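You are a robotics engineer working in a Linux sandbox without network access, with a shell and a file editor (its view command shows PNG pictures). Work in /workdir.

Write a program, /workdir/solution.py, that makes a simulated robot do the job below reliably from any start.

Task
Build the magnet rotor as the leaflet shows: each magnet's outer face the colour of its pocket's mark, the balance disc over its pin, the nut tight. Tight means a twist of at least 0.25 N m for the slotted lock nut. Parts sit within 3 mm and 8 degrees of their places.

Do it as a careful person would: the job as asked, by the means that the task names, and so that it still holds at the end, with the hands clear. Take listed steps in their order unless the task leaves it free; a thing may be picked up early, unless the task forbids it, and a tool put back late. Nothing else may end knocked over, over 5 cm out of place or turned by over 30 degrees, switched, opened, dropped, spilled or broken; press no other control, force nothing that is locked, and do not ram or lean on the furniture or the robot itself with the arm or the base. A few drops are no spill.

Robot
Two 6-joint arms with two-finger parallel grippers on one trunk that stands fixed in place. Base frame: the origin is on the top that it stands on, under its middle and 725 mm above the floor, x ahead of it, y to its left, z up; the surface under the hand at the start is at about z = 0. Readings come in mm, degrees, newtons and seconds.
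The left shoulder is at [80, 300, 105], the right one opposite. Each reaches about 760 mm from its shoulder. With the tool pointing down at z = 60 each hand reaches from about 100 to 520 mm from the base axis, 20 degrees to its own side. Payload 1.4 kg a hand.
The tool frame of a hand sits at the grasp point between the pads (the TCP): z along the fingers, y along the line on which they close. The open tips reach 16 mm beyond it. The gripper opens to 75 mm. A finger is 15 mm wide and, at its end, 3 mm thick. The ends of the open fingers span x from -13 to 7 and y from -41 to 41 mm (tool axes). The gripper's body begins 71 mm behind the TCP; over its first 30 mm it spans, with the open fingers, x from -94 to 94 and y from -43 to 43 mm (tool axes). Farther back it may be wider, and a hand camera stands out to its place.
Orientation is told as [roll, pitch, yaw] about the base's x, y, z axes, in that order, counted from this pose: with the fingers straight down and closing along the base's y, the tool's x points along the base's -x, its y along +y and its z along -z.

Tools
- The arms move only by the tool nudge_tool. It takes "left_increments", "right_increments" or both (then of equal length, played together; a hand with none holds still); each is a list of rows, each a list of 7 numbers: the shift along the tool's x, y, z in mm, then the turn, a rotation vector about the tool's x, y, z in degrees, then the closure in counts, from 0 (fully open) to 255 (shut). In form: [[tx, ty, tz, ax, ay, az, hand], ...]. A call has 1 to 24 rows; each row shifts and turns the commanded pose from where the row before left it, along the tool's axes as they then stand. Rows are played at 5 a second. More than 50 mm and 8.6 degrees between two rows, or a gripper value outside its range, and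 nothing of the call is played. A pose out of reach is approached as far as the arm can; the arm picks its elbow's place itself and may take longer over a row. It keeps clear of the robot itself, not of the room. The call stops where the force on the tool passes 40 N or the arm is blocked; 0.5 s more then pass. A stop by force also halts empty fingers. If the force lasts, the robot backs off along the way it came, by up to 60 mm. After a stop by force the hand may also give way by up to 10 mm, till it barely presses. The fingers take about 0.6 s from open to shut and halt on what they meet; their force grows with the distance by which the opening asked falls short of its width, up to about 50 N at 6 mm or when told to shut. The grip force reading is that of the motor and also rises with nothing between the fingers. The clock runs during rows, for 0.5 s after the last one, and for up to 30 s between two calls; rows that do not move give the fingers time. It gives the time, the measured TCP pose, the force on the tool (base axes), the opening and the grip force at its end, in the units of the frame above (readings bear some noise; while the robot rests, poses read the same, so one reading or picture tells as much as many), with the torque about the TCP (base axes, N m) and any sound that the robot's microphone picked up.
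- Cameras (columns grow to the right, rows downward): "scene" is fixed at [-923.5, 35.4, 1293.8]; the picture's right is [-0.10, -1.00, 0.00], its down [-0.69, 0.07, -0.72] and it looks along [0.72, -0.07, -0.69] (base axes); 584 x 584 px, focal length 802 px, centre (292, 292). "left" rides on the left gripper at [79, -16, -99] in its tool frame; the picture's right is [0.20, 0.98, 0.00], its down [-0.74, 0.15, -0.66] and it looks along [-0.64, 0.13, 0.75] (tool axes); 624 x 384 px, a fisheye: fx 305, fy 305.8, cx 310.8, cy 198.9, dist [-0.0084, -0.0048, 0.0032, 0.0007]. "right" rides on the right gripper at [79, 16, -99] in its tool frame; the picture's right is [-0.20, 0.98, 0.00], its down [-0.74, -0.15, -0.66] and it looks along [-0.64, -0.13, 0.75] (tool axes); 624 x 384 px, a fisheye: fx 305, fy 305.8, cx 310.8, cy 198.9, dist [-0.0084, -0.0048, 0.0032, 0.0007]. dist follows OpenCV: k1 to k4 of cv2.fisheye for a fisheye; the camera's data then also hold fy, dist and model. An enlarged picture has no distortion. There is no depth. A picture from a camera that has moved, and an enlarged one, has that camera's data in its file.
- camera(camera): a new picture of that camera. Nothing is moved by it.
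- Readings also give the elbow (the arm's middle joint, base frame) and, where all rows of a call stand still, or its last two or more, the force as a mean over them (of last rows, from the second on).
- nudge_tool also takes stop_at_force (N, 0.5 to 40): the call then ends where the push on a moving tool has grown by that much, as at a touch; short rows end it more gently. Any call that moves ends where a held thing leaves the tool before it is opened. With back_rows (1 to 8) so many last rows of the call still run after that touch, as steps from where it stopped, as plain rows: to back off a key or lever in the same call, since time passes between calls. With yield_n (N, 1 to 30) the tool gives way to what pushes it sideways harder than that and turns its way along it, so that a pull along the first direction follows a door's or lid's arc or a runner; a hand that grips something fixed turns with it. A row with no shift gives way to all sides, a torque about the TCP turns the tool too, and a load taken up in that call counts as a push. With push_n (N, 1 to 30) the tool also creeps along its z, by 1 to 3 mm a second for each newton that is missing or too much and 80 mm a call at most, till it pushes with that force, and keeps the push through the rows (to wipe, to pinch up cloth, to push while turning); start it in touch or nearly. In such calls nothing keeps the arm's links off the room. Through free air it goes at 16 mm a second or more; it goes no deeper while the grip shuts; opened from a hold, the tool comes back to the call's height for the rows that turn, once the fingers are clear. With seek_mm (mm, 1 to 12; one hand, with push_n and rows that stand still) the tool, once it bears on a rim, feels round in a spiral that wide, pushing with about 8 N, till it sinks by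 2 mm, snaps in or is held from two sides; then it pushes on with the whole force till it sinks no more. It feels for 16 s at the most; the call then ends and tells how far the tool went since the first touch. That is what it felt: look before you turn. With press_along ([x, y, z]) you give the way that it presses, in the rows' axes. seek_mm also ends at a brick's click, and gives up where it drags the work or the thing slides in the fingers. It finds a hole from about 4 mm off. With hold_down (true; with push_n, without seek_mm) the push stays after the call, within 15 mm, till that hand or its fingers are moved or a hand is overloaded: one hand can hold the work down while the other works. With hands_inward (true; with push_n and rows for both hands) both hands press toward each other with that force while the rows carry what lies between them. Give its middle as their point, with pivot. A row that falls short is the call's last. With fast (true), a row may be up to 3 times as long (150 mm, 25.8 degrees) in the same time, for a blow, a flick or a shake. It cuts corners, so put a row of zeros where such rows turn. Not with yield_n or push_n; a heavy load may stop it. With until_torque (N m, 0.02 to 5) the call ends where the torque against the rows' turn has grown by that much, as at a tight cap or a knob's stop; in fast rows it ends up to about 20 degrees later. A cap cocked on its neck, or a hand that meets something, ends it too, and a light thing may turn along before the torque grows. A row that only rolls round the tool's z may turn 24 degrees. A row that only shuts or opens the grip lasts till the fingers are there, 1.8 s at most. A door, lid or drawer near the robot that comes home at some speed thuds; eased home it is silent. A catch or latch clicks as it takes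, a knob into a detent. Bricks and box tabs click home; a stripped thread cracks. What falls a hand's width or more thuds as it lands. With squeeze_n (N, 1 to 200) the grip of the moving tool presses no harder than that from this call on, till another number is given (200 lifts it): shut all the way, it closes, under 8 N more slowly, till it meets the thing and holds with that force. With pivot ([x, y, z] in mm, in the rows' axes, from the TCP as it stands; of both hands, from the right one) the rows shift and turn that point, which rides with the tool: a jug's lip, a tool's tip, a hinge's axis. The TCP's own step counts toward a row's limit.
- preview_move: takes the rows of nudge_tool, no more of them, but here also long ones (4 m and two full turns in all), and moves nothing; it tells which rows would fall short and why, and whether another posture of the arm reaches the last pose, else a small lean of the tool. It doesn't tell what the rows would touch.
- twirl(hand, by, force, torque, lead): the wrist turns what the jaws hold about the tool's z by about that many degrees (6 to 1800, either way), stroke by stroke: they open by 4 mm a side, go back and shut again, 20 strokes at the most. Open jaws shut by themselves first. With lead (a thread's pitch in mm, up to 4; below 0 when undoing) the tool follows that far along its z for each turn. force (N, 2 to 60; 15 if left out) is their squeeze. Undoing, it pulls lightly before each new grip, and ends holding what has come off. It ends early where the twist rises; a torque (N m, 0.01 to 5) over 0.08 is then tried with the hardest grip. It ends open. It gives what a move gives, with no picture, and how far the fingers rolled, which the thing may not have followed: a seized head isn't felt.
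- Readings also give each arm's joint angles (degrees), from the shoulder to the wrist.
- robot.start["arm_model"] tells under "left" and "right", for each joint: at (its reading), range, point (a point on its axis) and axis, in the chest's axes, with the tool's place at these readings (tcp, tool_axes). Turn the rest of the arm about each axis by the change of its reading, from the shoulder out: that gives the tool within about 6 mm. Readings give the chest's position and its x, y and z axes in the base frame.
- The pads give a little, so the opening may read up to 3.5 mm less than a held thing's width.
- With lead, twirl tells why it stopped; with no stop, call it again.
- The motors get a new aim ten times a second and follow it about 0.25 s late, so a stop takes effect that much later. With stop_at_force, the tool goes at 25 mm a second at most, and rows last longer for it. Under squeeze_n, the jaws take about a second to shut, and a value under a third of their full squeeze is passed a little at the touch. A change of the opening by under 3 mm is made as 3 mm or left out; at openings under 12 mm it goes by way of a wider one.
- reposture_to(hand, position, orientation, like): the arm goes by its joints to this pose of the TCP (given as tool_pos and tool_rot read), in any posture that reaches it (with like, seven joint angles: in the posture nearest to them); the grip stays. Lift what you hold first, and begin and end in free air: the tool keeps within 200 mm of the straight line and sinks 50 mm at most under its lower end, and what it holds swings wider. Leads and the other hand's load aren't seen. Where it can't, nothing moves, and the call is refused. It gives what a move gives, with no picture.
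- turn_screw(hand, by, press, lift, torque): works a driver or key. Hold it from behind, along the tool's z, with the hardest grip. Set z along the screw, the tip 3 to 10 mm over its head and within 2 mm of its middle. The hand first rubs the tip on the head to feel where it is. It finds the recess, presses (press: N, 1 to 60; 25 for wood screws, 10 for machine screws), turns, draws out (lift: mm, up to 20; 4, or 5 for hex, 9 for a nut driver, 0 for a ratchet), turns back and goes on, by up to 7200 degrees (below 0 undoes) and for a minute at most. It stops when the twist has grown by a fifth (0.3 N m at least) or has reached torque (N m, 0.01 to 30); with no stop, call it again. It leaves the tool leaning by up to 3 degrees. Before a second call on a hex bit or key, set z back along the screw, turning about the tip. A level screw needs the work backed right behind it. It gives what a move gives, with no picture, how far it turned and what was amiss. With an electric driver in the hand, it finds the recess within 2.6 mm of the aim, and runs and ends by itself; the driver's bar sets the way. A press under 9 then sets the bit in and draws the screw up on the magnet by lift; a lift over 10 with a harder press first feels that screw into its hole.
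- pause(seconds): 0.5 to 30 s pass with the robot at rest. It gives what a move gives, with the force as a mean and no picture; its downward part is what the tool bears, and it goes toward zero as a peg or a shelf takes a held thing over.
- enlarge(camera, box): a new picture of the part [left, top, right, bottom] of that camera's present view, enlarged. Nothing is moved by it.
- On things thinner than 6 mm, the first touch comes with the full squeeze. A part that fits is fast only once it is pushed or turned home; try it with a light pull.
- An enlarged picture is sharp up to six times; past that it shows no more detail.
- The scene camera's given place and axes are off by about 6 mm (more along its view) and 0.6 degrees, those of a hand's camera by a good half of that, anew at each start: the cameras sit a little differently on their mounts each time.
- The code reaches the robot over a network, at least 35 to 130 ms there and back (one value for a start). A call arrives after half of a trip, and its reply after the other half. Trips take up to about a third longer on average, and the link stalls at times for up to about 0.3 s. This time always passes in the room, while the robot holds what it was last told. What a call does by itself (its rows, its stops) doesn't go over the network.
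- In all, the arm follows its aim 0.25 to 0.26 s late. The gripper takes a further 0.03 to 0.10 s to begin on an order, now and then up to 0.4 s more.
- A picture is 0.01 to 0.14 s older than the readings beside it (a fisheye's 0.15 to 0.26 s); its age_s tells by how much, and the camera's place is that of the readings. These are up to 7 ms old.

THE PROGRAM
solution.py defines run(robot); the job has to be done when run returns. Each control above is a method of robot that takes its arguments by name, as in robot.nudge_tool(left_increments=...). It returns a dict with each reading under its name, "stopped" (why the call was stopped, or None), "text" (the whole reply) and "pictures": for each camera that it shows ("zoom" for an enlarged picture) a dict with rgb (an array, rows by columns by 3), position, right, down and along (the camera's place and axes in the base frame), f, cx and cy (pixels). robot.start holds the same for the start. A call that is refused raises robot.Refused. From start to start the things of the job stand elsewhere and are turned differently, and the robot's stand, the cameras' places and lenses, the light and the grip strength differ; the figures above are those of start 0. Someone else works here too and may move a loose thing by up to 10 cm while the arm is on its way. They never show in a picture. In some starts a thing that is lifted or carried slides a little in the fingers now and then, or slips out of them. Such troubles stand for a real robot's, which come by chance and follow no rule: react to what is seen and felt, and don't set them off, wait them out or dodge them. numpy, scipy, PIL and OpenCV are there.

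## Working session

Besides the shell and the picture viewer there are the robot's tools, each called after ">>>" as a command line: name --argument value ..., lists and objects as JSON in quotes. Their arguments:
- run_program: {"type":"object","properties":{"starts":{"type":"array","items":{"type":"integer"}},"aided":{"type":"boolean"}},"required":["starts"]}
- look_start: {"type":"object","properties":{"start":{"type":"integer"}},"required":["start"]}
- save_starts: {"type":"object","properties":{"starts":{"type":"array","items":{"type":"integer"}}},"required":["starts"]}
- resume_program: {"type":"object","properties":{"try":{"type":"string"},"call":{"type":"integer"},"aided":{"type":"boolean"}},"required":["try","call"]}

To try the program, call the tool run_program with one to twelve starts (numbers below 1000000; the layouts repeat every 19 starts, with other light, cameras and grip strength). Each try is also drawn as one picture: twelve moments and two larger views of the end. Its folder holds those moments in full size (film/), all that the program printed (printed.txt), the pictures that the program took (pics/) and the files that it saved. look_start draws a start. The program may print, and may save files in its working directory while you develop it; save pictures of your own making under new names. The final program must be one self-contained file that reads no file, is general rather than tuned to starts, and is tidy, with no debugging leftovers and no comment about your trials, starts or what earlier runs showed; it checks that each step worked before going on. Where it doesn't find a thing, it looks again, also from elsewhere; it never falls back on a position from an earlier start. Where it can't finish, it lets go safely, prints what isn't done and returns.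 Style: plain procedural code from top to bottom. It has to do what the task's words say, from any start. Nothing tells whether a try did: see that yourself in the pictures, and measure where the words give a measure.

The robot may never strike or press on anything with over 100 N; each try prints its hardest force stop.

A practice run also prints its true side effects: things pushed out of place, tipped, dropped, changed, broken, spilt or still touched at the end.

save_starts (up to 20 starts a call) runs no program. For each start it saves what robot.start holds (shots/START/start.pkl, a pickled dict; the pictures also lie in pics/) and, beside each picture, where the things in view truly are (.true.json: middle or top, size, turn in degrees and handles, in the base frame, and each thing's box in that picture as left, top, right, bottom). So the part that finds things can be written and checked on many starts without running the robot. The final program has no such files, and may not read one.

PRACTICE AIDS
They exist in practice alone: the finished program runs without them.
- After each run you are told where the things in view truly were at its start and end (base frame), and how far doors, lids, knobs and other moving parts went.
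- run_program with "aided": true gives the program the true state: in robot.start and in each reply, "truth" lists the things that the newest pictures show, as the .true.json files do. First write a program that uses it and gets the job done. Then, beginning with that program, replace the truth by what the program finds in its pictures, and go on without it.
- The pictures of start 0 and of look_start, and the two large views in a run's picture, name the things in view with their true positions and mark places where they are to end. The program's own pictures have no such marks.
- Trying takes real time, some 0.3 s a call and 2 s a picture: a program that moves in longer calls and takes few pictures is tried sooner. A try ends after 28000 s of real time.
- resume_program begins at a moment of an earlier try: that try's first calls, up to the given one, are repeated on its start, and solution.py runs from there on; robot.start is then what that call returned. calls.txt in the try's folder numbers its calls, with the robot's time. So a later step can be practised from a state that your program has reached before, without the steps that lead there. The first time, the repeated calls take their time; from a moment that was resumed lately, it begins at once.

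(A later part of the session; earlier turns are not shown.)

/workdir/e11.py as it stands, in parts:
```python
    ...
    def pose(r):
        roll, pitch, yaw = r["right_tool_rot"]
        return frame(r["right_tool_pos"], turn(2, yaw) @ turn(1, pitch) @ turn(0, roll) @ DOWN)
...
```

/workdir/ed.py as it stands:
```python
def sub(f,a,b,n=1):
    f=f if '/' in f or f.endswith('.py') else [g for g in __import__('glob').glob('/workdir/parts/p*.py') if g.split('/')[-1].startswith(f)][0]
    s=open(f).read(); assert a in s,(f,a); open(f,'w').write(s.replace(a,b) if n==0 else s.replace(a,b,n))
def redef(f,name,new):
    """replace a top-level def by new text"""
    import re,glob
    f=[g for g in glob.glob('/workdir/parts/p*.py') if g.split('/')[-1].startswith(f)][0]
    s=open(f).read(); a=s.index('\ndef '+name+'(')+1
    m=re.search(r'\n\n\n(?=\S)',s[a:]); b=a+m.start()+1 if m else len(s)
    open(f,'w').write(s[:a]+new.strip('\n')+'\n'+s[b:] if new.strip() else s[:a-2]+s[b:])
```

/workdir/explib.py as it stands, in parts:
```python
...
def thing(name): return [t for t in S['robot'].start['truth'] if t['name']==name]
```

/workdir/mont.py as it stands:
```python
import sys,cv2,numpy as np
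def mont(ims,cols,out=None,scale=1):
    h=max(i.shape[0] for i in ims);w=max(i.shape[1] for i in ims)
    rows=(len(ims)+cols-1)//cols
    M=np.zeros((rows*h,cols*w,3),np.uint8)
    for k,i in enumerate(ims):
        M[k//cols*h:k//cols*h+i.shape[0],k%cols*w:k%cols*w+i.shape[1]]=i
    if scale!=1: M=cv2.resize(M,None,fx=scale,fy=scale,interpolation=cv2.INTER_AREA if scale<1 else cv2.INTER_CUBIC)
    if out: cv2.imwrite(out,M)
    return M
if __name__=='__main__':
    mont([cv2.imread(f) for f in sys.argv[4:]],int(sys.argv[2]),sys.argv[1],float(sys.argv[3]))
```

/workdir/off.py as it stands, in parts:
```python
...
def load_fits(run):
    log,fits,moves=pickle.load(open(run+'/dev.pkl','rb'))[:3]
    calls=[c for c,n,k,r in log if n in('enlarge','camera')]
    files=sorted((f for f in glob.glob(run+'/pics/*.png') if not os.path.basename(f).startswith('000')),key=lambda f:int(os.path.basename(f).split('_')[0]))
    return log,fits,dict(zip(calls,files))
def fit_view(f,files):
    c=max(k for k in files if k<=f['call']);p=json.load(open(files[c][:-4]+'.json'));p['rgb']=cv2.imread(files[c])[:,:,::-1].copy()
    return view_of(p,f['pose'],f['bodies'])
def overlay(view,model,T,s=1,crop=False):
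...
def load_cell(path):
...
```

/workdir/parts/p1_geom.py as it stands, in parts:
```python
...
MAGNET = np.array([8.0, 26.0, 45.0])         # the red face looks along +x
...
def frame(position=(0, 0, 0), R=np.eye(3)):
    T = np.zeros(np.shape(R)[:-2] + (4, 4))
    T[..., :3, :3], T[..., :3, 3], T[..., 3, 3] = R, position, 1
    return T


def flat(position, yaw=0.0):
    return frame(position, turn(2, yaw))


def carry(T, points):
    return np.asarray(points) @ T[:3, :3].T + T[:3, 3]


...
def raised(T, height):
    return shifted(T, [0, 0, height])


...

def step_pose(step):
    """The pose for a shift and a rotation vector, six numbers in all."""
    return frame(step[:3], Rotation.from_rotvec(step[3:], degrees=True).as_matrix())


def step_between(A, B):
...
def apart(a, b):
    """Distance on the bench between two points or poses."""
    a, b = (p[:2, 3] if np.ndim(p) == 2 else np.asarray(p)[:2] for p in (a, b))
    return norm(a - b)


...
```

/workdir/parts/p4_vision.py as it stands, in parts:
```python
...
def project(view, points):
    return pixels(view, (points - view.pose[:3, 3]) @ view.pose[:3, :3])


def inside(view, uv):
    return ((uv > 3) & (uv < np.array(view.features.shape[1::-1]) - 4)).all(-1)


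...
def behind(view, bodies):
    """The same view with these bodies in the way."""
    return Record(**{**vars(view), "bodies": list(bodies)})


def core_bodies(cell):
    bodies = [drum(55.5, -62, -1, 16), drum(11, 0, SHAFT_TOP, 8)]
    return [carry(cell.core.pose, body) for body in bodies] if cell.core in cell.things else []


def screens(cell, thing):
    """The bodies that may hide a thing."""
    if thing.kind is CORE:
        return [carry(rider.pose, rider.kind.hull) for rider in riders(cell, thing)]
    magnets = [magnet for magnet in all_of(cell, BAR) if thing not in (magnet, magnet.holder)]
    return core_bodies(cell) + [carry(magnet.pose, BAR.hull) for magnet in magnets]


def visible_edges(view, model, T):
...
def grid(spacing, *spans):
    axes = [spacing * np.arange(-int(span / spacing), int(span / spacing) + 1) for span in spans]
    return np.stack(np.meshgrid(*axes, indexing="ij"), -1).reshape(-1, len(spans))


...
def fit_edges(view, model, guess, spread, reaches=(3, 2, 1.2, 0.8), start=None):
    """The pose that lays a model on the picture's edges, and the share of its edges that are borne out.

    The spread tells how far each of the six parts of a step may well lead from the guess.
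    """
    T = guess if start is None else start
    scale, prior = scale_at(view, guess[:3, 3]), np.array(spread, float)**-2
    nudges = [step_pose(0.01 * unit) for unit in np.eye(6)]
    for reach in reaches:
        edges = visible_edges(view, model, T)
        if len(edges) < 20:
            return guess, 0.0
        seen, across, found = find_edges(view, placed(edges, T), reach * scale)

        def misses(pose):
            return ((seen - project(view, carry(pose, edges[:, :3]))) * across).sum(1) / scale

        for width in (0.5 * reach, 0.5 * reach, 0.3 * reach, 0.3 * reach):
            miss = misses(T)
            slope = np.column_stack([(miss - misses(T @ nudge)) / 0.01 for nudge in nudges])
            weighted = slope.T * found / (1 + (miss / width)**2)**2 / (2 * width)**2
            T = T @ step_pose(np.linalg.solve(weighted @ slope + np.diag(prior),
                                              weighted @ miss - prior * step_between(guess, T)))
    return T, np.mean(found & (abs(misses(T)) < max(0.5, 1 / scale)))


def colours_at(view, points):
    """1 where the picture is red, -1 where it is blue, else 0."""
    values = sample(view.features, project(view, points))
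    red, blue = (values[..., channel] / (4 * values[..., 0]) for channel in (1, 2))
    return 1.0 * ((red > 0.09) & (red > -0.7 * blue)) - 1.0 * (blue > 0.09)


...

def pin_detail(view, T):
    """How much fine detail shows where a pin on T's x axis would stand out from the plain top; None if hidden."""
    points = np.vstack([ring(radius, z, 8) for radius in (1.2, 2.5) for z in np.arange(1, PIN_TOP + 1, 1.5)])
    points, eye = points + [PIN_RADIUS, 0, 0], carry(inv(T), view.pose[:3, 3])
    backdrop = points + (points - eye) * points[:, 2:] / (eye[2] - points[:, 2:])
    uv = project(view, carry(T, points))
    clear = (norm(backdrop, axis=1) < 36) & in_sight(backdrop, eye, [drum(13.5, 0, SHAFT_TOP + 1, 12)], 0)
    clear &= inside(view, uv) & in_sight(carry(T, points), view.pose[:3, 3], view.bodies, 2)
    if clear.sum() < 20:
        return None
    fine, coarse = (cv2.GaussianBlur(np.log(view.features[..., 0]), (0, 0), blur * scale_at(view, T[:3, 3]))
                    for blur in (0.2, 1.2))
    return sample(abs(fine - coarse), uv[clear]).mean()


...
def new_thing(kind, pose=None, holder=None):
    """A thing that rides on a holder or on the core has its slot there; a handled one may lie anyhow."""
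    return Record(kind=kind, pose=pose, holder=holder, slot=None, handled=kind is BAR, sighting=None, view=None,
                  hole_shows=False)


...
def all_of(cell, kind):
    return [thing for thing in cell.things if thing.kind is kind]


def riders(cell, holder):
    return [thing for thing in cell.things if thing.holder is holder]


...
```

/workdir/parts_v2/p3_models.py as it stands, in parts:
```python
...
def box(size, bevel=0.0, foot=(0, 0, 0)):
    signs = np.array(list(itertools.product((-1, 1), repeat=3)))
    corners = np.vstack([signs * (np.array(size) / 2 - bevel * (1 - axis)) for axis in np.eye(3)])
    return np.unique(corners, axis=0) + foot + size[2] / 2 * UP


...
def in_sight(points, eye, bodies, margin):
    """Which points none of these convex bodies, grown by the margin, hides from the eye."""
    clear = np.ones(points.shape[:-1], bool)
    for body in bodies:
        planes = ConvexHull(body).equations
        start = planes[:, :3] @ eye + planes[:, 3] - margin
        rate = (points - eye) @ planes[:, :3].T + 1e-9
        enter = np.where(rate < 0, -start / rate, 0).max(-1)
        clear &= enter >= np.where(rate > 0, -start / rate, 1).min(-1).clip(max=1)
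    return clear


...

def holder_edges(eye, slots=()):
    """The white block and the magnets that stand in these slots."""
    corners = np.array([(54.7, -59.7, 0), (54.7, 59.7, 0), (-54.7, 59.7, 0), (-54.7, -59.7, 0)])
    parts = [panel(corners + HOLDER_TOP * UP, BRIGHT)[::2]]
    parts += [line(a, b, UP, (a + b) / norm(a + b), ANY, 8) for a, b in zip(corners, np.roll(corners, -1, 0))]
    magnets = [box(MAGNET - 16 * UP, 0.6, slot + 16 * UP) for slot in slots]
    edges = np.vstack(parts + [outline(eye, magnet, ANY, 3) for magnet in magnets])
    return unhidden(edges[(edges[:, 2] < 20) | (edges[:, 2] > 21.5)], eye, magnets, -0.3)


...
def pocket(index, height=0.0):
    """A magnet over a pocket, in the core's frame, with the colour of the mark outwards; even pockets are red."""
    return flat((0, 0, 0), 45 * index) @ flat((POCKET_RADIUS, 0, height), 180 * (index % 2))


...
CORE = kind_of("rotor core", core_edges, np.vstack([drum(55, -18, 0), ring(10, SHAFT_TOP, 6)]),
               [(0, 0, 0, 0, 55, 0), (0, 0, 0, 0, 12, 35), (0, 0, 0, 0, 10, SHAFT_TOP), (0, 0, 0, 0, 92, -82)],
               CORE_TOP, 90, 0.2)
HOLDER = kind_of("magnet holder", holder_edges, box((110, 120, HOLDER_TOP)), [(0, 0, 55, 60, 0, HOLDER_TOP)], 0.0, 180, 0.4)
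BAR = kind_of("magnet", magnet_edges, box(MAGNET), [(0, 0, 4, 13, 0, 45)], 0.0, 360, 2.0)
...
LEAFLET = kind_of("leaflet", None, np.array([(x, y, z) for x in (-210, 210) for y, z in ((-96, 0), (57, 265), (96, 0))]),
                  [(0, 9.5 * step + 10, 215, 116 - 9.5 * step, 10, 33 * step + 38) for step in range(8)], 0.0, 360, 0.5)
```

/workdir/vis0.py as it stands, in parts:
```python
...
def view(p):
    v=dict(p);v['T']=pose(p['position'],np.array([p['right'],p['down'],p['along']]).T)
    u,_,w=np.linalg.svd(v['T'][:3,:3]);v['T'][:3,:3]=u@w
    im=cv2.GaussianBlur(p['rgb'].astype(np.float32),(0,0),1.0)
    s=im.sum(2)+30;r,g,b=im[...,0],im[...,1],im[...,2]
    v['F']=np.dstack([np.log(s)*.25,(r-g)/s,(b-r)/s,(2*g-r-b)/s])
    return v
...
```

```bash
cd /workdir && grep -E "SETBACK|pick|pairs|fetch|identify|stage|put down|slid|deep|seen|released" runs/033_start114/dev.txt | sed -n '/blue/,$p;1,200p' | tail -75 | cut -c1-190; ls runs/033_start114/*.pkl
```

```text
[435 725] pairs [(0, 7, 40)]
[435 725] fetch 30.29 23.78 8.00
[435 725] pick magnet right [ 428.8 -304.2   -3.5] lean 10 width 26.00
[438 730] SETBACK the magnet is not where it was
[443 738] identify magnet 0.81 [ 429.3 -306.3   -6.5] [ 0.  -0.1  1. ] [([438.0, -293.0, 13.0], -89.0, 90, [0.0, 26.0])]
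[443 738] pairs [(0, 7, 15)]
[443 738] fetch 30.02 23.78 5.33
[443 738] stage [ 372. -316.    0.] [0. 0. 1.] 29.50
[443 738] pick magnet right [ 429.3 -306.3   -6.5] lean 10 width 8.00
[455 757] slid? 0.39 [ 0.1 -0.4 -0.   2.3  0.1 -0.2] 0.41 [ 4.9 -0.2  2.1  1.2  2.8 -0.1]
[457 762] put down [ 0.6 -1.7 -7.9 -0.1 -0.2  0.1] [([373.0, -307.0, 23.0], -179.0, 94, [9.0, 38.0])]
[460 766] fetch 31.00 23.78 23.78
[460 766] pick magnet right [ 371.1 -311.9    0. ] lean -25 width 8.00
[468 779] slid? 0.26 [ 0.1 -0.1  0.   0.4  0.   0. ] 0.57 [ 1.2 -0.1 -0.5  0.3  2.5  0. ]
[468 779] SETBACK the magnet sits badly in the fingers
[473 792] slid? 0.32 [ 0.1 -0.1  0.   0.4  0.   0. ] 0.58 [ 1.  -0.1  0.5  0.5  2.2  0. ]
[475 797] put down [ 0.8 -2.2 -3.3 -0.8  0.   0. ] [([437.0, -50.0, 13.0], 46.0, 90, [0.0, 26.0])]
[478 802] pairs [(0, 7, 56)]
[478 802] fetch 29.50 23.78 23.78
[478 802] pick magnet right [446.3 -65.4   0. ] lean 25 width 8.00
[489 824] slid? 0.53 [ 0.2 -0.3 -0.1  0.4  0.1 -0.3] 0.50 [ 1.3 -0.2 -1.9  0.3 -0.6 -0.1]
[489 824] SETBACK the magnet sits badly in the fingers
[493 833] slid? 0.55 [ 0.2 -0.3 -0.1  0.5  0.1 -0.2] 0.65 [ 0.4 -0.3 -3.5 -0.1 -0.5 -0.2]
[496 840] put down [ 0.8  1.  -1.4  0.1 -0.   0.3] [([446.0, -60.0, 13.0], 46.0, 89, [0.0, 27.0])]
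[499 845] pairs [(0, 7, 58)]
[499 845] fetch 29.50 23.78 23.78
[499 845] pick magnet right [443.7 -62.2   0. ] lean -15 width 8.00
[533 893]   seen [-1.8 -0.2 -6.2 -0.3  0.8 -0.2] [([378.0, -171.0, 114.0], 180.0, 84, [99.0, 130.0])]
[534 895] deep 7 [-2.9 -1.2 13.6 -0.5  1.1 -0.1]
[534 895] SETBACK the magnet sticks in its pocket
[538 907] slid? 0.63 [-0.1  0.1 -0.   0.9  0.2  0.1] 0.69 [-0.8 -0.1 -1.8  1.3  0.6  0.1]
[542 915] put down [ 0.6 -0.6 -5.1 -0.6  0.4  0.2] [([435.0, -50.0, 14.0], 46.0, 87, [0.0, 29.0])]
[545 920] pairs [(0, 7, 36)]
[545 920] fetch 26.22 23.78 9.14
[545 920] pick magnet right [444.6 -63.6   0. ] lean 40 width 8.00
[559 948] slid? 0.03 [ 0.  -0.   0.   0.2 -0.  -0. ] 0.37 [ 3.1 -0.3 -2.1  0.7  4.8 -0.3]
[559 948] SETBACK the magnet sits badly in the fingers
[563 959] slid? 0.03 [ 0.1 -0.   0.   0.1 -0.  -0. ] 0.36 [ 2.7 -0.3 -2.2  0.9  4.  -0.2]
[565 964] put down [  2.2  -0.9 -11.5  -0.2  -0.3   0.1] [([445.0, -58.0, 16.0], 46.0, 99, [0.0, 33.0])]
[568 969] pairs [(0, 7, 41)]
[568 969] fetch 24.08 23.78 9.14
[568 969] pick magnet right [446.4 -63.1   0. ] lean -20 width 8.00
[592 1008]   seen [  0.5   3.  -15.2   0.5  -0.2  -0.4] [([363.0, -193.0, 76.0], -45.0, 0, [54.0, 99.0])]
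[593 1010] deep 7 [-0.4 -1.1  5.6 -0.5  0.1 -0.2]
[597 1014] released [([376.0, -168.0, 109.0], -179.0, 122, [86.0, 132.0])]
[603 1024] identify magnet 0.57 [ 455.4 -260.5   11. ] [ 1.  -0.1  0.1] [([363.0, -193.0, 76.0], -45.0, 0, [54.0, 99.0])]
[604 1024] identify magnet 0.11 [573.  -65.2   0.3] [-0.1  0.   1. ] [([363.0, -132.0, 76.0], 45.0, 0, [54.0, 99.0])]
[605 1024] identify magnet 0.43 [ 461.1 -270.6   15.2] [ 0. -1.  0.] [([363.0, -193.0, 76.0], -45.0, 0, [54.0, 99.0])]
[606 1024] identify magnet 0.00 [ 377.9 -168.6    0. ] [0. 0. 1.] [([363.0, -193.0, 76.0], -45.0, 0, [54.0, 99.0])]
[607 1024] identify magnet 0.32 [ 357.7 -128.1   86.1] [0. 0. 1.] [([363.0, -132.0, 76.0], 45.0, 0, [54.0, 99.0])]
[611 1033] identify magnet 0.33 [ 575.6 -308.7    5.6] [-1.   0.1 -0. ] [([363.0, -193.0, 76.0], -45.0, 0, [54.0, 99.0])]
[612 1033] identify magnet 0.49 [ 590.7 -317.3    4.1] [ 1.  0. -0.] [([363.0, -193.0, 76.0], -45.0, 0, [54.0, 99.0])]
[613 1033] identify magnet 0.00 [ 520.5 -243.2    4. ] [-1.  0.  0.] [([363.0, -193.0, 76.0], -45.0, 0, [54.0, 99.0])]
[614 1033] identify magnet 0.00 [ 377.9 -168.6    0. ] [0. 0. 1.] [([363.0, -193.0, 76.0], -45.0, 0, [54.0, 99.0])]
[615 1033] identify magnet 0.22 [ 276.4 -172.2   90.4] [ 0. -0.  1.] [([288.0, -163.0, 76.0], 0.0, 0, [54.0, 99.0])]
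[620 1042] identify magnet 0.11 [ 486.7 -462.     4.4] [-1.   0.1 -0. ] [([363.0, -193.0, 76.0], -45.0, 0, [54.0, 99.0])]
[621 1042] identify magnet 0.00 [ 449.9 -378.2    4. ] [-1.  0.  0.] [([363.0, -193.0, 76.0], -45.0, 0, [54.0, 99.0])]
[622 1042] identify magnet 0.28 [ 114.1 -533.7    0.9] [ 0. -0.  1.] [([301.0, -194.0, 76.0], -135.0, 0, [54.0, 99.0])]
[623 1042] identify magnet 0.00 [ 380.1 -223.3   13. ] [0. 1. 0.] [([363.0, -193.0, 76.0], -45.0, 0, [54.0, 99.0])]
[624 1042] identify magnet 0.23 [ 292.1 -202.5  109.5] [ 0.1 -1.  -0. ] [([301.0, -194.0, 76.0], -135.0, 0, [54.0, 99.0])]
[627 1056] identify magnet 0.26 [ 35.7 163.    4.8] [ 1. -0.  0.] [([301.0, -132.0, 76.0], 135.0, 0, [54.0, 99.0])]
[635 1063] identify magnet 0.56 [ 403.  -289.9    4.6] [ 1. -0. -0.] [([363.0, -193.0, 76.0], -45.0, 0, [54.0, 99.0])]
[645 1078] identify magnet 0.60 [ 418.8 -236.6    4.3] [ 1. -0.  0.] [([363.0, -193.0, 76.0], -45.0, 0, [54.0, 99.0])]
[656 1094] identify magnet 0.00 [ 406. -162.    0.] [0. 0. 1.] [([363.0, -132.0, 76.0], 45.0, 0, [54.0, 99.0])]
[657 1094] identify magnet 0.13 [552.1 -64.9   2.6] [-1.  0.  0.] [([363.0, -132.0, 76.0], 45.0, 0, [54.0, 99.0])]
[662 1101] identify magnet 0.54 [ 440.5 -213.     7.7] [-1.  0. -0.] [([363.0, -193.0, 76.0], -45.0, 0, [54.0, 99.0])]
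[663 1101] identify magnet 0.00 [ 378.8 -115.5   13. ] [0. 1. 0.] [([363.0, -132.0, 76.0], 45.0, 0, [54.0, 99.0])]
[668 1106] identify magnet 0.89 [ 447.9 -171.7    7.2] [ 1.  0. -0.] [([363.0, -193.0, 76.0], -45.0, 0, [54.0, 99.0])]
[668 1106] SETBACK the magnet is not in its pocket
[668 1106] pairs [(0, 7, 5)]
[668 1106] fetch 0.00 23.78 0.00
[668 1106] SETBACK no arm can handle the magnet where it is
[668 1106] pairs [(0, 7, 23)]
[668 1106] fetch 0.00 23.78 0.00
[668 1106] SETBACK no arm can handle the magnet where it is
runs/033_start114/cell105.pkl
runs/033_start114/cell133.pkl
runs/033_start114/cell177.pkl
runs/033_start114/cell214.pkl
runs/033_start114/cell249.pkl
runs/033_start114/cell395.pkl
runs/033_start114/cell46.pkl
runs/033_start114/cell52.pkl
runs/033_start114/cell669.pkl
runs/033_start114/cell78.pkl
runs/033_start114/dev.pkl
```

```bash
cd /workdir && f(){ grep -B1 "^\[$2 .*identify" runs/$1/dev.txt | grep -oE "fit [0-9]+" | tail -1 | awk -v r=$1 '{printf "runs/%s/fit%03d.jpg ", r, $2}'; }; grep -E "SETBACK|identify" runs/033_start114/dev.txt | head -24 | tail -14 | cut -c1-170; python mont.py tmp/m.png 3 .8 $(f 033_start115 162) $(f 033_start115 163) $(f 033_start115 166) $(f 033_start114 443) $(f 033_start114 607) $(f 033_start114 668); grep -E "^\[(15[0-9]|16[0-9]|17[0-9]) " runs/033_start115/dev.txt | grep -v "fit " | cut -c1-200
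```

```text
[272 455] identify magnet 0.42 [361.6 -39.6   5.9] [ 1.  -0.2 -0.1] [([299.0, 15.0, 27.0], -62.0, 0, [5.0, 50.0])]
[273 455] identify magnet 0.41 [ 246.4 -648.9    5.4] [-1.  0.  0.] [([333.0, -207.0, 76.0], 90.0, 0, [54.0, 99.0])]
[274 455] identify magnet 0.67 [303.    9.4   9.3] [0. 0. 1.] [([299.0, 15.0, 27.0], -62.0, 0, [5.0, 50.0])]
[275 455] identify magnet 0.68 [302.1  10.1   9.6] [ 0. -0.  1.] [([299.0, 15.0, 27.0], -62.0, 0, [5.0, 50.0])]
[280 464] identify magnet 0.30 [322.3 -17.5   5. ] [ 1. -0.  0.] [([299.0, 15.0, 27.0], -62.0, 0, [5.0, 50.0])]
[281 464] identify magnet 0.44 [ 582.9 -474.3   13.2] [-0.1  1.   0. ] [([535.0, -234.0, 27.0], 128.0, 0, [5.0, 50.0])]
[282 464] identify magnet 0.47 [ 613.1 -527.1    9.9] [ 0.  1. -0.] [([535.0, -234.0, 27.0], 128.0, 0, [5.0, 50.0])]
[283 464] identify magnet 0.60 [303.4  12.8   9.7] [0.1 0.  1. ] [([299.0, 15.0, 27.0], -62.0, 0, [5.0, 50.0])]
[287 478] identify magnet 0.81 [308.9  16.9   2.7] [-0.1  0.1  1. ] [([299.0, 15.0, 27.0], -62.0, 0, [5.0, 50.0])]
[288 478] identify magnet 0.77 [311.8  21.6   1.8] [-0.1  0.2  1. ] [([299.0, 15.0, 27.0], -62.0, 0, [5.0, 50.0])]
[293 483] identify magnet 0.44 [373.8  63.5  10.2] [-0.  -1.   0.1] [([299.0, 15.0, 27.0], -62.0, 0, [5.0, 50.0])]
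[294 483] identify magnet 0.69 [301.    8.8   9.2] [-0.  0.  1.] [([299.0, 15.0, 27.0], -62.0, 0, [5.0, 50.0])]
[295 483] identify magnet 0.73 [316.5  20.2   4. ] [-0.   0.1  1. ] [([299.0, 15.0, 27.0], -62.0, 0, [5.0, 50.0])]
[299 490] identify magnet 0.00 [ 703.2 -159.5    4. ] [1. 0. 0.] [([535.0, -234.0, 27.0], 128.0, 0, [5.0, 50.0])]
[152 263] grip [ 0.6  0.6 -0.2 -0.1  0.  -0. ] width 7.10
[153 266] !! nudge_tool stopped in row 8 (right hand): the held thing left the tool; the commanded pose is now the measured one ['stopped in row 8 (right hand): the held thing left the tool; the comma
[153 266] SETBACK the magnet slipped out of the fingers
[155 271] travel right [ 6.6 15.8 68.3 70.7 -5.6 -4.6] [ 2.2 -2.5  1.1  0.3 -0.8 -2.1] [-0.5  5.5 -0.7  0.2  0.1  1.8]
[156 271] spot magnet [ 548. -256.    0.] 0.45
[157 271] identify magnet 0.44 [ 516.1 -274.7   14.8] [0.  1.  0.1] [([538.0, -262.0, 29.0], 139.0, 48, [5.0, 54.0])]
[158 271] identify magnet 0.91 [ 500.6 -231.6    0.3] [0.1 0.1 1. ] [([497.0, -237.0, 27.0], -40.0, 0, [5.0, 50.0])]
[159 282] travel right [-10.2 -17.7 121.8  30.9  19.3  22.7] [-3.6 -1.   1.3 -1.1  1.2  1.4] [ 1.4 -0.4 -0.7  0.2  0.1 -1.1]
[160 282] spot magnet [ 600. -232.    0.] 0.29
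[160 282] spot magnet [ 544. -260.    0.] 0.28
[161 282] identify magnet 0.46 [ 554.  -258.4   16.6] [-0.2  1.   0. ] [([538.0, -262.0, 29.0], 139.0, 48, [5.0, 54.0])]
[162 282] identify magnet 0.42 [ 519.5 -276.2   10.9] [-0.  1.  0.] [([538.0, -262.0, 29.0], 139.0, 48, [5.0, 54.0])]
[163 282] identify magnet 0.68 [ 489.2 -235.4    5.1] [ 0. -0.  1.] [([497.0, -237.0, 27.0], -40.0, 0, [5.0, 50.0])]
[164 293] travel right [-12.8   8.9  83.9  62.4  25.   48.4] [-0.5  1.8 -1.   0.5  1.   0.9] [-3.2 -0.4 -0.7  0.2  0.1 -0.8]
[165 293] spot magnet [ 552. -244.    0.] 0.42
[166 293] identify magnet 0.83 [ 526.5 -270.1   16.3] [-0.1  1.  -0. ] [([538.0, -262.0, 29.0], 139.0, 48, [5.0, 54.0])]
[166 293] pairs [(0, 3, 50), (1, 5, 46), (2, 7, 44), (3, 1, 47), (4, 0, 42), (5, 2, 2)]
[166 293] fetch 31.00 23.50 20.50
[166 293] pick magnet left [151.2 -79.1   4.5] lean 35 width 8.00
[167 302] travel right [-40. -25.  75.  84.   0.   0.] [-0.7 -1.5  1.1 -0.4 -0.1 -0.3] [-3.2  1.8 -0.7  0.2  0.1 -0.8]
[169 310] travel left [-68.5  20.6  89.   58.  -32.8 -77.9] [-7.6  1.2  0.2 -0.5 -1.   0.5] [10.3 -1.   2.  -0.1 -0.8 -4.2]
[170 312] travel left [-68.5  20.6  89.   58.  -32.8 -77.9] [-1.6  0.8 -1.2  1.1 -0.5  1.7] [-2.2 -1.   2.  -0.1 -0.8 -4.2]
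[171 312] slots [np.float64(0.0), np.float64(-1.0), np.float64(1.0), np.float64(-1.0)]
[172 314] float [ 0.   0.4  0.7  0.1  0.  -0.2] [ 0.3 -2.9  2.9 -1.6  0.2 -1.3] [1 0 1 1 0 0]
[174 317] grip [ 0.3  0.3  1.5  0.1  0.  -0.2] width 7.10
[175 319] float [ 3.5 -0.1  5.4  0.9  0.4 -0.4] [  1.2 -10.8   1.4  -1.   -1.7   0.7] [0 1 1 1 0 0]
[176 320] float [-0.5 -0.3  1.1  0.3  0.1 -0.1] [ 1.9 -3.   3.1 -2.8 -0.7 -1.1] [0 1 0 0 0 0]
[177 326] travel left [-57.2  38.7  44.3  58.7   7.4   6. ] [ 1.8  0.9  0.4 -2.7  0.3  0.8] [-2.9 -9.6  3.2 -0.9 -0.8 -2.9]
[178 326] line up [ 7.4 -3.6 29.4  0.2 -0.6 -0.3] [-0.   0.1 -0.1  0.  -0.   0.2] [([371.0, -129.0, 152.0], 45.0, 1, [130.0, 175.0])]
[179 329] float [-0.8  1.8  1.1 -0.6  0.2  0.3] [-0.4 -6.8 11.  -7.3 -5.   3. ] [1 1 1 1 0 1]
```

View /workdir/tmp/m.png

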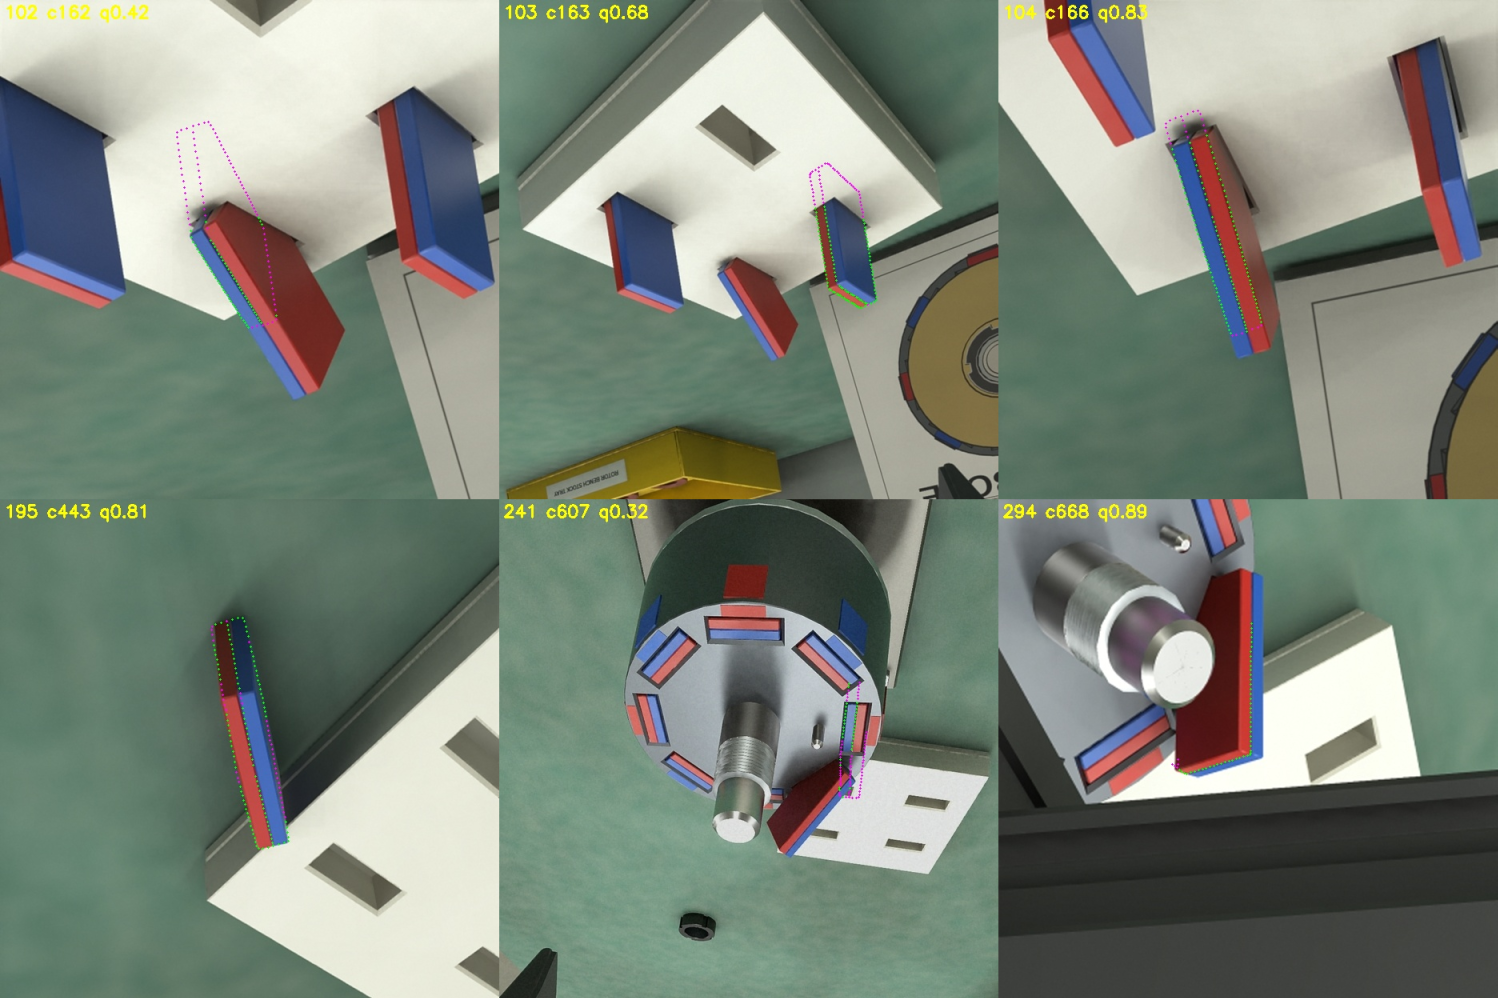

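```bash
cd /workdir && cat > tmp/edit6.py <<'EOF'
import sys; sys.path.insert(0,'/workdir')
from ed import *
redef('p1','step_pose','''
def step_pose(step):
    """The pose for a shift and a rotation vector, six numbers in all; or many such."""
    return frame(step[..., :3], Rotation.from_rotvec(step[..., 3:], degrees=True).as_matrix())
''')
sub('p3','planes = ConvexHull(body).equations','planes = np.unique(ConvexHull(body).equations.round(5), axis=0)')
sub('p3','''def holder_edges(''','''def magnet_skin():
    """Points all over a magnet, counted from its middle, and their normals, as long as the area round each."""
    rows = []
    for axis, side in itertools.product(np.eye(3), (-1, 1)):
        counts = np.where(axis, 1, (2, 6, 10))
        ticks = [((np.arange(count) + 0.5) / count - 0.5) * size for count, size in zip(counts, MAGNET)]
        normal = side * axis * np.prod(MAGNET / counts) / MAGNET
        rows += [np.r_[point + side * axis * MAGNET / 2, normal] for point in itertools.product(*ticks)]
    return np.hsplit(np.array(rows), 2)


def holder_edges(''')
redef('p4','screens','''
def screens(cell, thing):
    """The bodies that may hide a thing; a holder's top is taken a little low, for what lies on it."""
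    if thing.kind is CORE:
        return [carry(rider.pose, rider.kind.hull) for rider in riders(cell, thing)]
    others = [other for other in all_of(cell, BAR) + all_of(cell, HOLDER) if thing not in (other, other.holder)]
    return core_bodies(cell) + [carry(raised(other.pose, -2 * (other.kind is HOLDER)), other.kind.hull) for other in others]
''')
sub('p4','''def pin_detail(''','''def strange_colours(cell, view, points):
    """The picture's colours at these points, and where they tell whether an unknown magnet is there.

    They don't where a point is hidden, or in line with a known magnet, a mark or the leaflet.
    """
    eye, uv = view.pose[:3, 3], project(view, points)
    coloured = [carry(thing.pose, thing.kind.hull) for thing in all_of(cell, BAR) + all_of(cell, LEAFLET)]
    coloured += [carry(cell.core.pose @ flat((0, 0, 0), 45 * index), box((6, 16, 17), 0, (52.5, 0, -17))) for index in range(8)]
    coloured += [carry(cell.core.pose @ pocket(index, -2), box((8, 26, 2))) for index in cell.filled]
    telling = inside(view, uv) & in_sight(points, eye, view.bodies + screens(cell, new_thing(BAR)), 1)
    return colours_at(view, points), telling & in_sight(eye + 4 * (points - eye), eye, coloured, 3)


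def fit_colours(cell, space, clues):
    """The magnet that best explains the colours that a block of points shows from several sides.

    It is found by trial and error from many starts. Returns its pose, and for each side
    the area that bears it out and the area that speaks against it.
    """
    points, normals = magnet_skin()
    corner, spacing, shape = space[0, 0, 0], norm(space[1, 0, 0] - space[0, 0, 0]), np.array(space.shape[:3])

    def areas(poses):
        R, middles = poses[:, :3, :3], poses[:, :3, 3]
        places = (points @ R.transpose(0, 2, 1) + middles[:, None] - corner) / spacing
        places = np.ravel_multi_index(np.moveaxis(places.round().astype(int), -1, 0), shape, mode="clip")
        sides = []
        for eye, colours, telling in clues:
            sight = np.einsum("nij,ni->nj", R, eye - middles) / norm(eye - middles, axis=1, keepdims=True)
            shown, colour = (sight @ normals.T).clip(0) * telling.take(places), colours.take(places)
            sides.append([(shown * (colour * points[:, 0] > 0)).sum(1), (shown * (colour == 0)).sum(1)])
        return np.array(sides).T

    votes = sum(telling * np.where(colours, 1, -1) for _, colours, telling in clues)
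    poses = frame(cell.chance.choice(space[votes >= min(2, votes.max())], 1500), Rotation.random(1500, cell.chance).as_matrix())
    for count, scatter in zip(np.geomspace(800, 12, 16), np.geomspace(1, 0.06, 16)):
        steps = cell.chance.normal(0, scatter, (len(poses), 10, 6)) * np.repeat([4, 14], 3) * (np.arange(10) > 0)[:, None]
        trials = poses.repeat(10, 0) @ step_pose(steps.reshape(-1, 6))
        scores = (areas(trials).sum(2) @ [1, -0.6]).reshape(-1, 10)
        kept = np.argsort(-scores.max(1))[:int(count)]
        poses = trials[10 * kept + scores[kept].argmax(1)]
    return poses[0] @ frame(-BAR.middle), *areas(poses[:1])[0]


def pin_detail(''')
EOF
python tmp/edit6.py && cat > t42.py <<'EOF'
from off import *
import time
ims=[]
def test(run,cellno,gone,calls,spot,filled=None):
    cell=load_cell(f'{run}/cell{cellno}.pkl');log,fits,files=load_fits(run)
    for g in gone: cell.things.remove(min(all_of(cell,BAR),key=lambda m:apart(m.pose,g)))
    views=[fit_view([f for f in fits if f['call']==c][-1],files) for c in calls]
    for v in views: v.bodies=v.bodies[:4]
    space=(grid(2.0,56,56,36)+spot+[0,0,14]).reshape(57,57,37,3)
    t=time.time();clues=[(v.pose[:3,3],*strange_colours(cell,v,space)) for v in views];print('clues',time.time()-t)
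    for k in range(3):
        t=time.time();T,hit,miss=fit_colours(cell,space,clues);print(carry(T,BAR.middle),T[2,:3],hit,miss,time.time()-t)
    for v in views: ims.append(overlay(behind(v,v.bodies+screens(cell,new_thing(BAR))),magnet_edges,T))
test('runs/033_start115',141,[(534,-267)],(157,162,166),np.array([548,-256,14.]))
test('runs/033_start114',395,[(535,-234)],(607,615,668),np.array([370,-170,105.]))
cv2.imwrite('tmp/m.png',cv2.resize(np.vstack([np.hstack(ims[:3]),np.hstack(ims[3:])]),None,fx=.7,fy=.7))
EOF
python t42.py
```

```text
clues 2.4410555362701416
[ 533.12 -259.37   26.6 ] [0.08 0.83 0.55] [828.51 759.34 532.53] [14.99 16.73 11.6 ] 0.9956092834472656
[ 533.42 -258.9    26.4 ] [0.06 0.75 0.66] [864.53 788.42 548.33] [ 0.   30.39 22.16] 0.8336694240570068
[ 533.9  -258.81   27.36] [0.03 0.74 0.67] [841.97 780.97 528.85] [14.66 23.83 16.86] 0.8637089729309082
clues 1.9731097221374512
[ 375.56 -171.78  112.38] [ 0.07 -0.86  0.51] [552.66 468.35 433.73] [11.15 62.47 77.12] 1.2123310565948486
[ 377.02 -170.99  111.21] [ 0.02 -0.9   0.44] [476.2  501.45 402.35] [ 0.   65.38 55.61] 1.2103025913238525
[ 376.38 -170.31  112.44] [-0.05  0.93 -0.37] [462.61 422.26 458.33] [ 0.   99.7  33.22] 1.0435633659362793
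```

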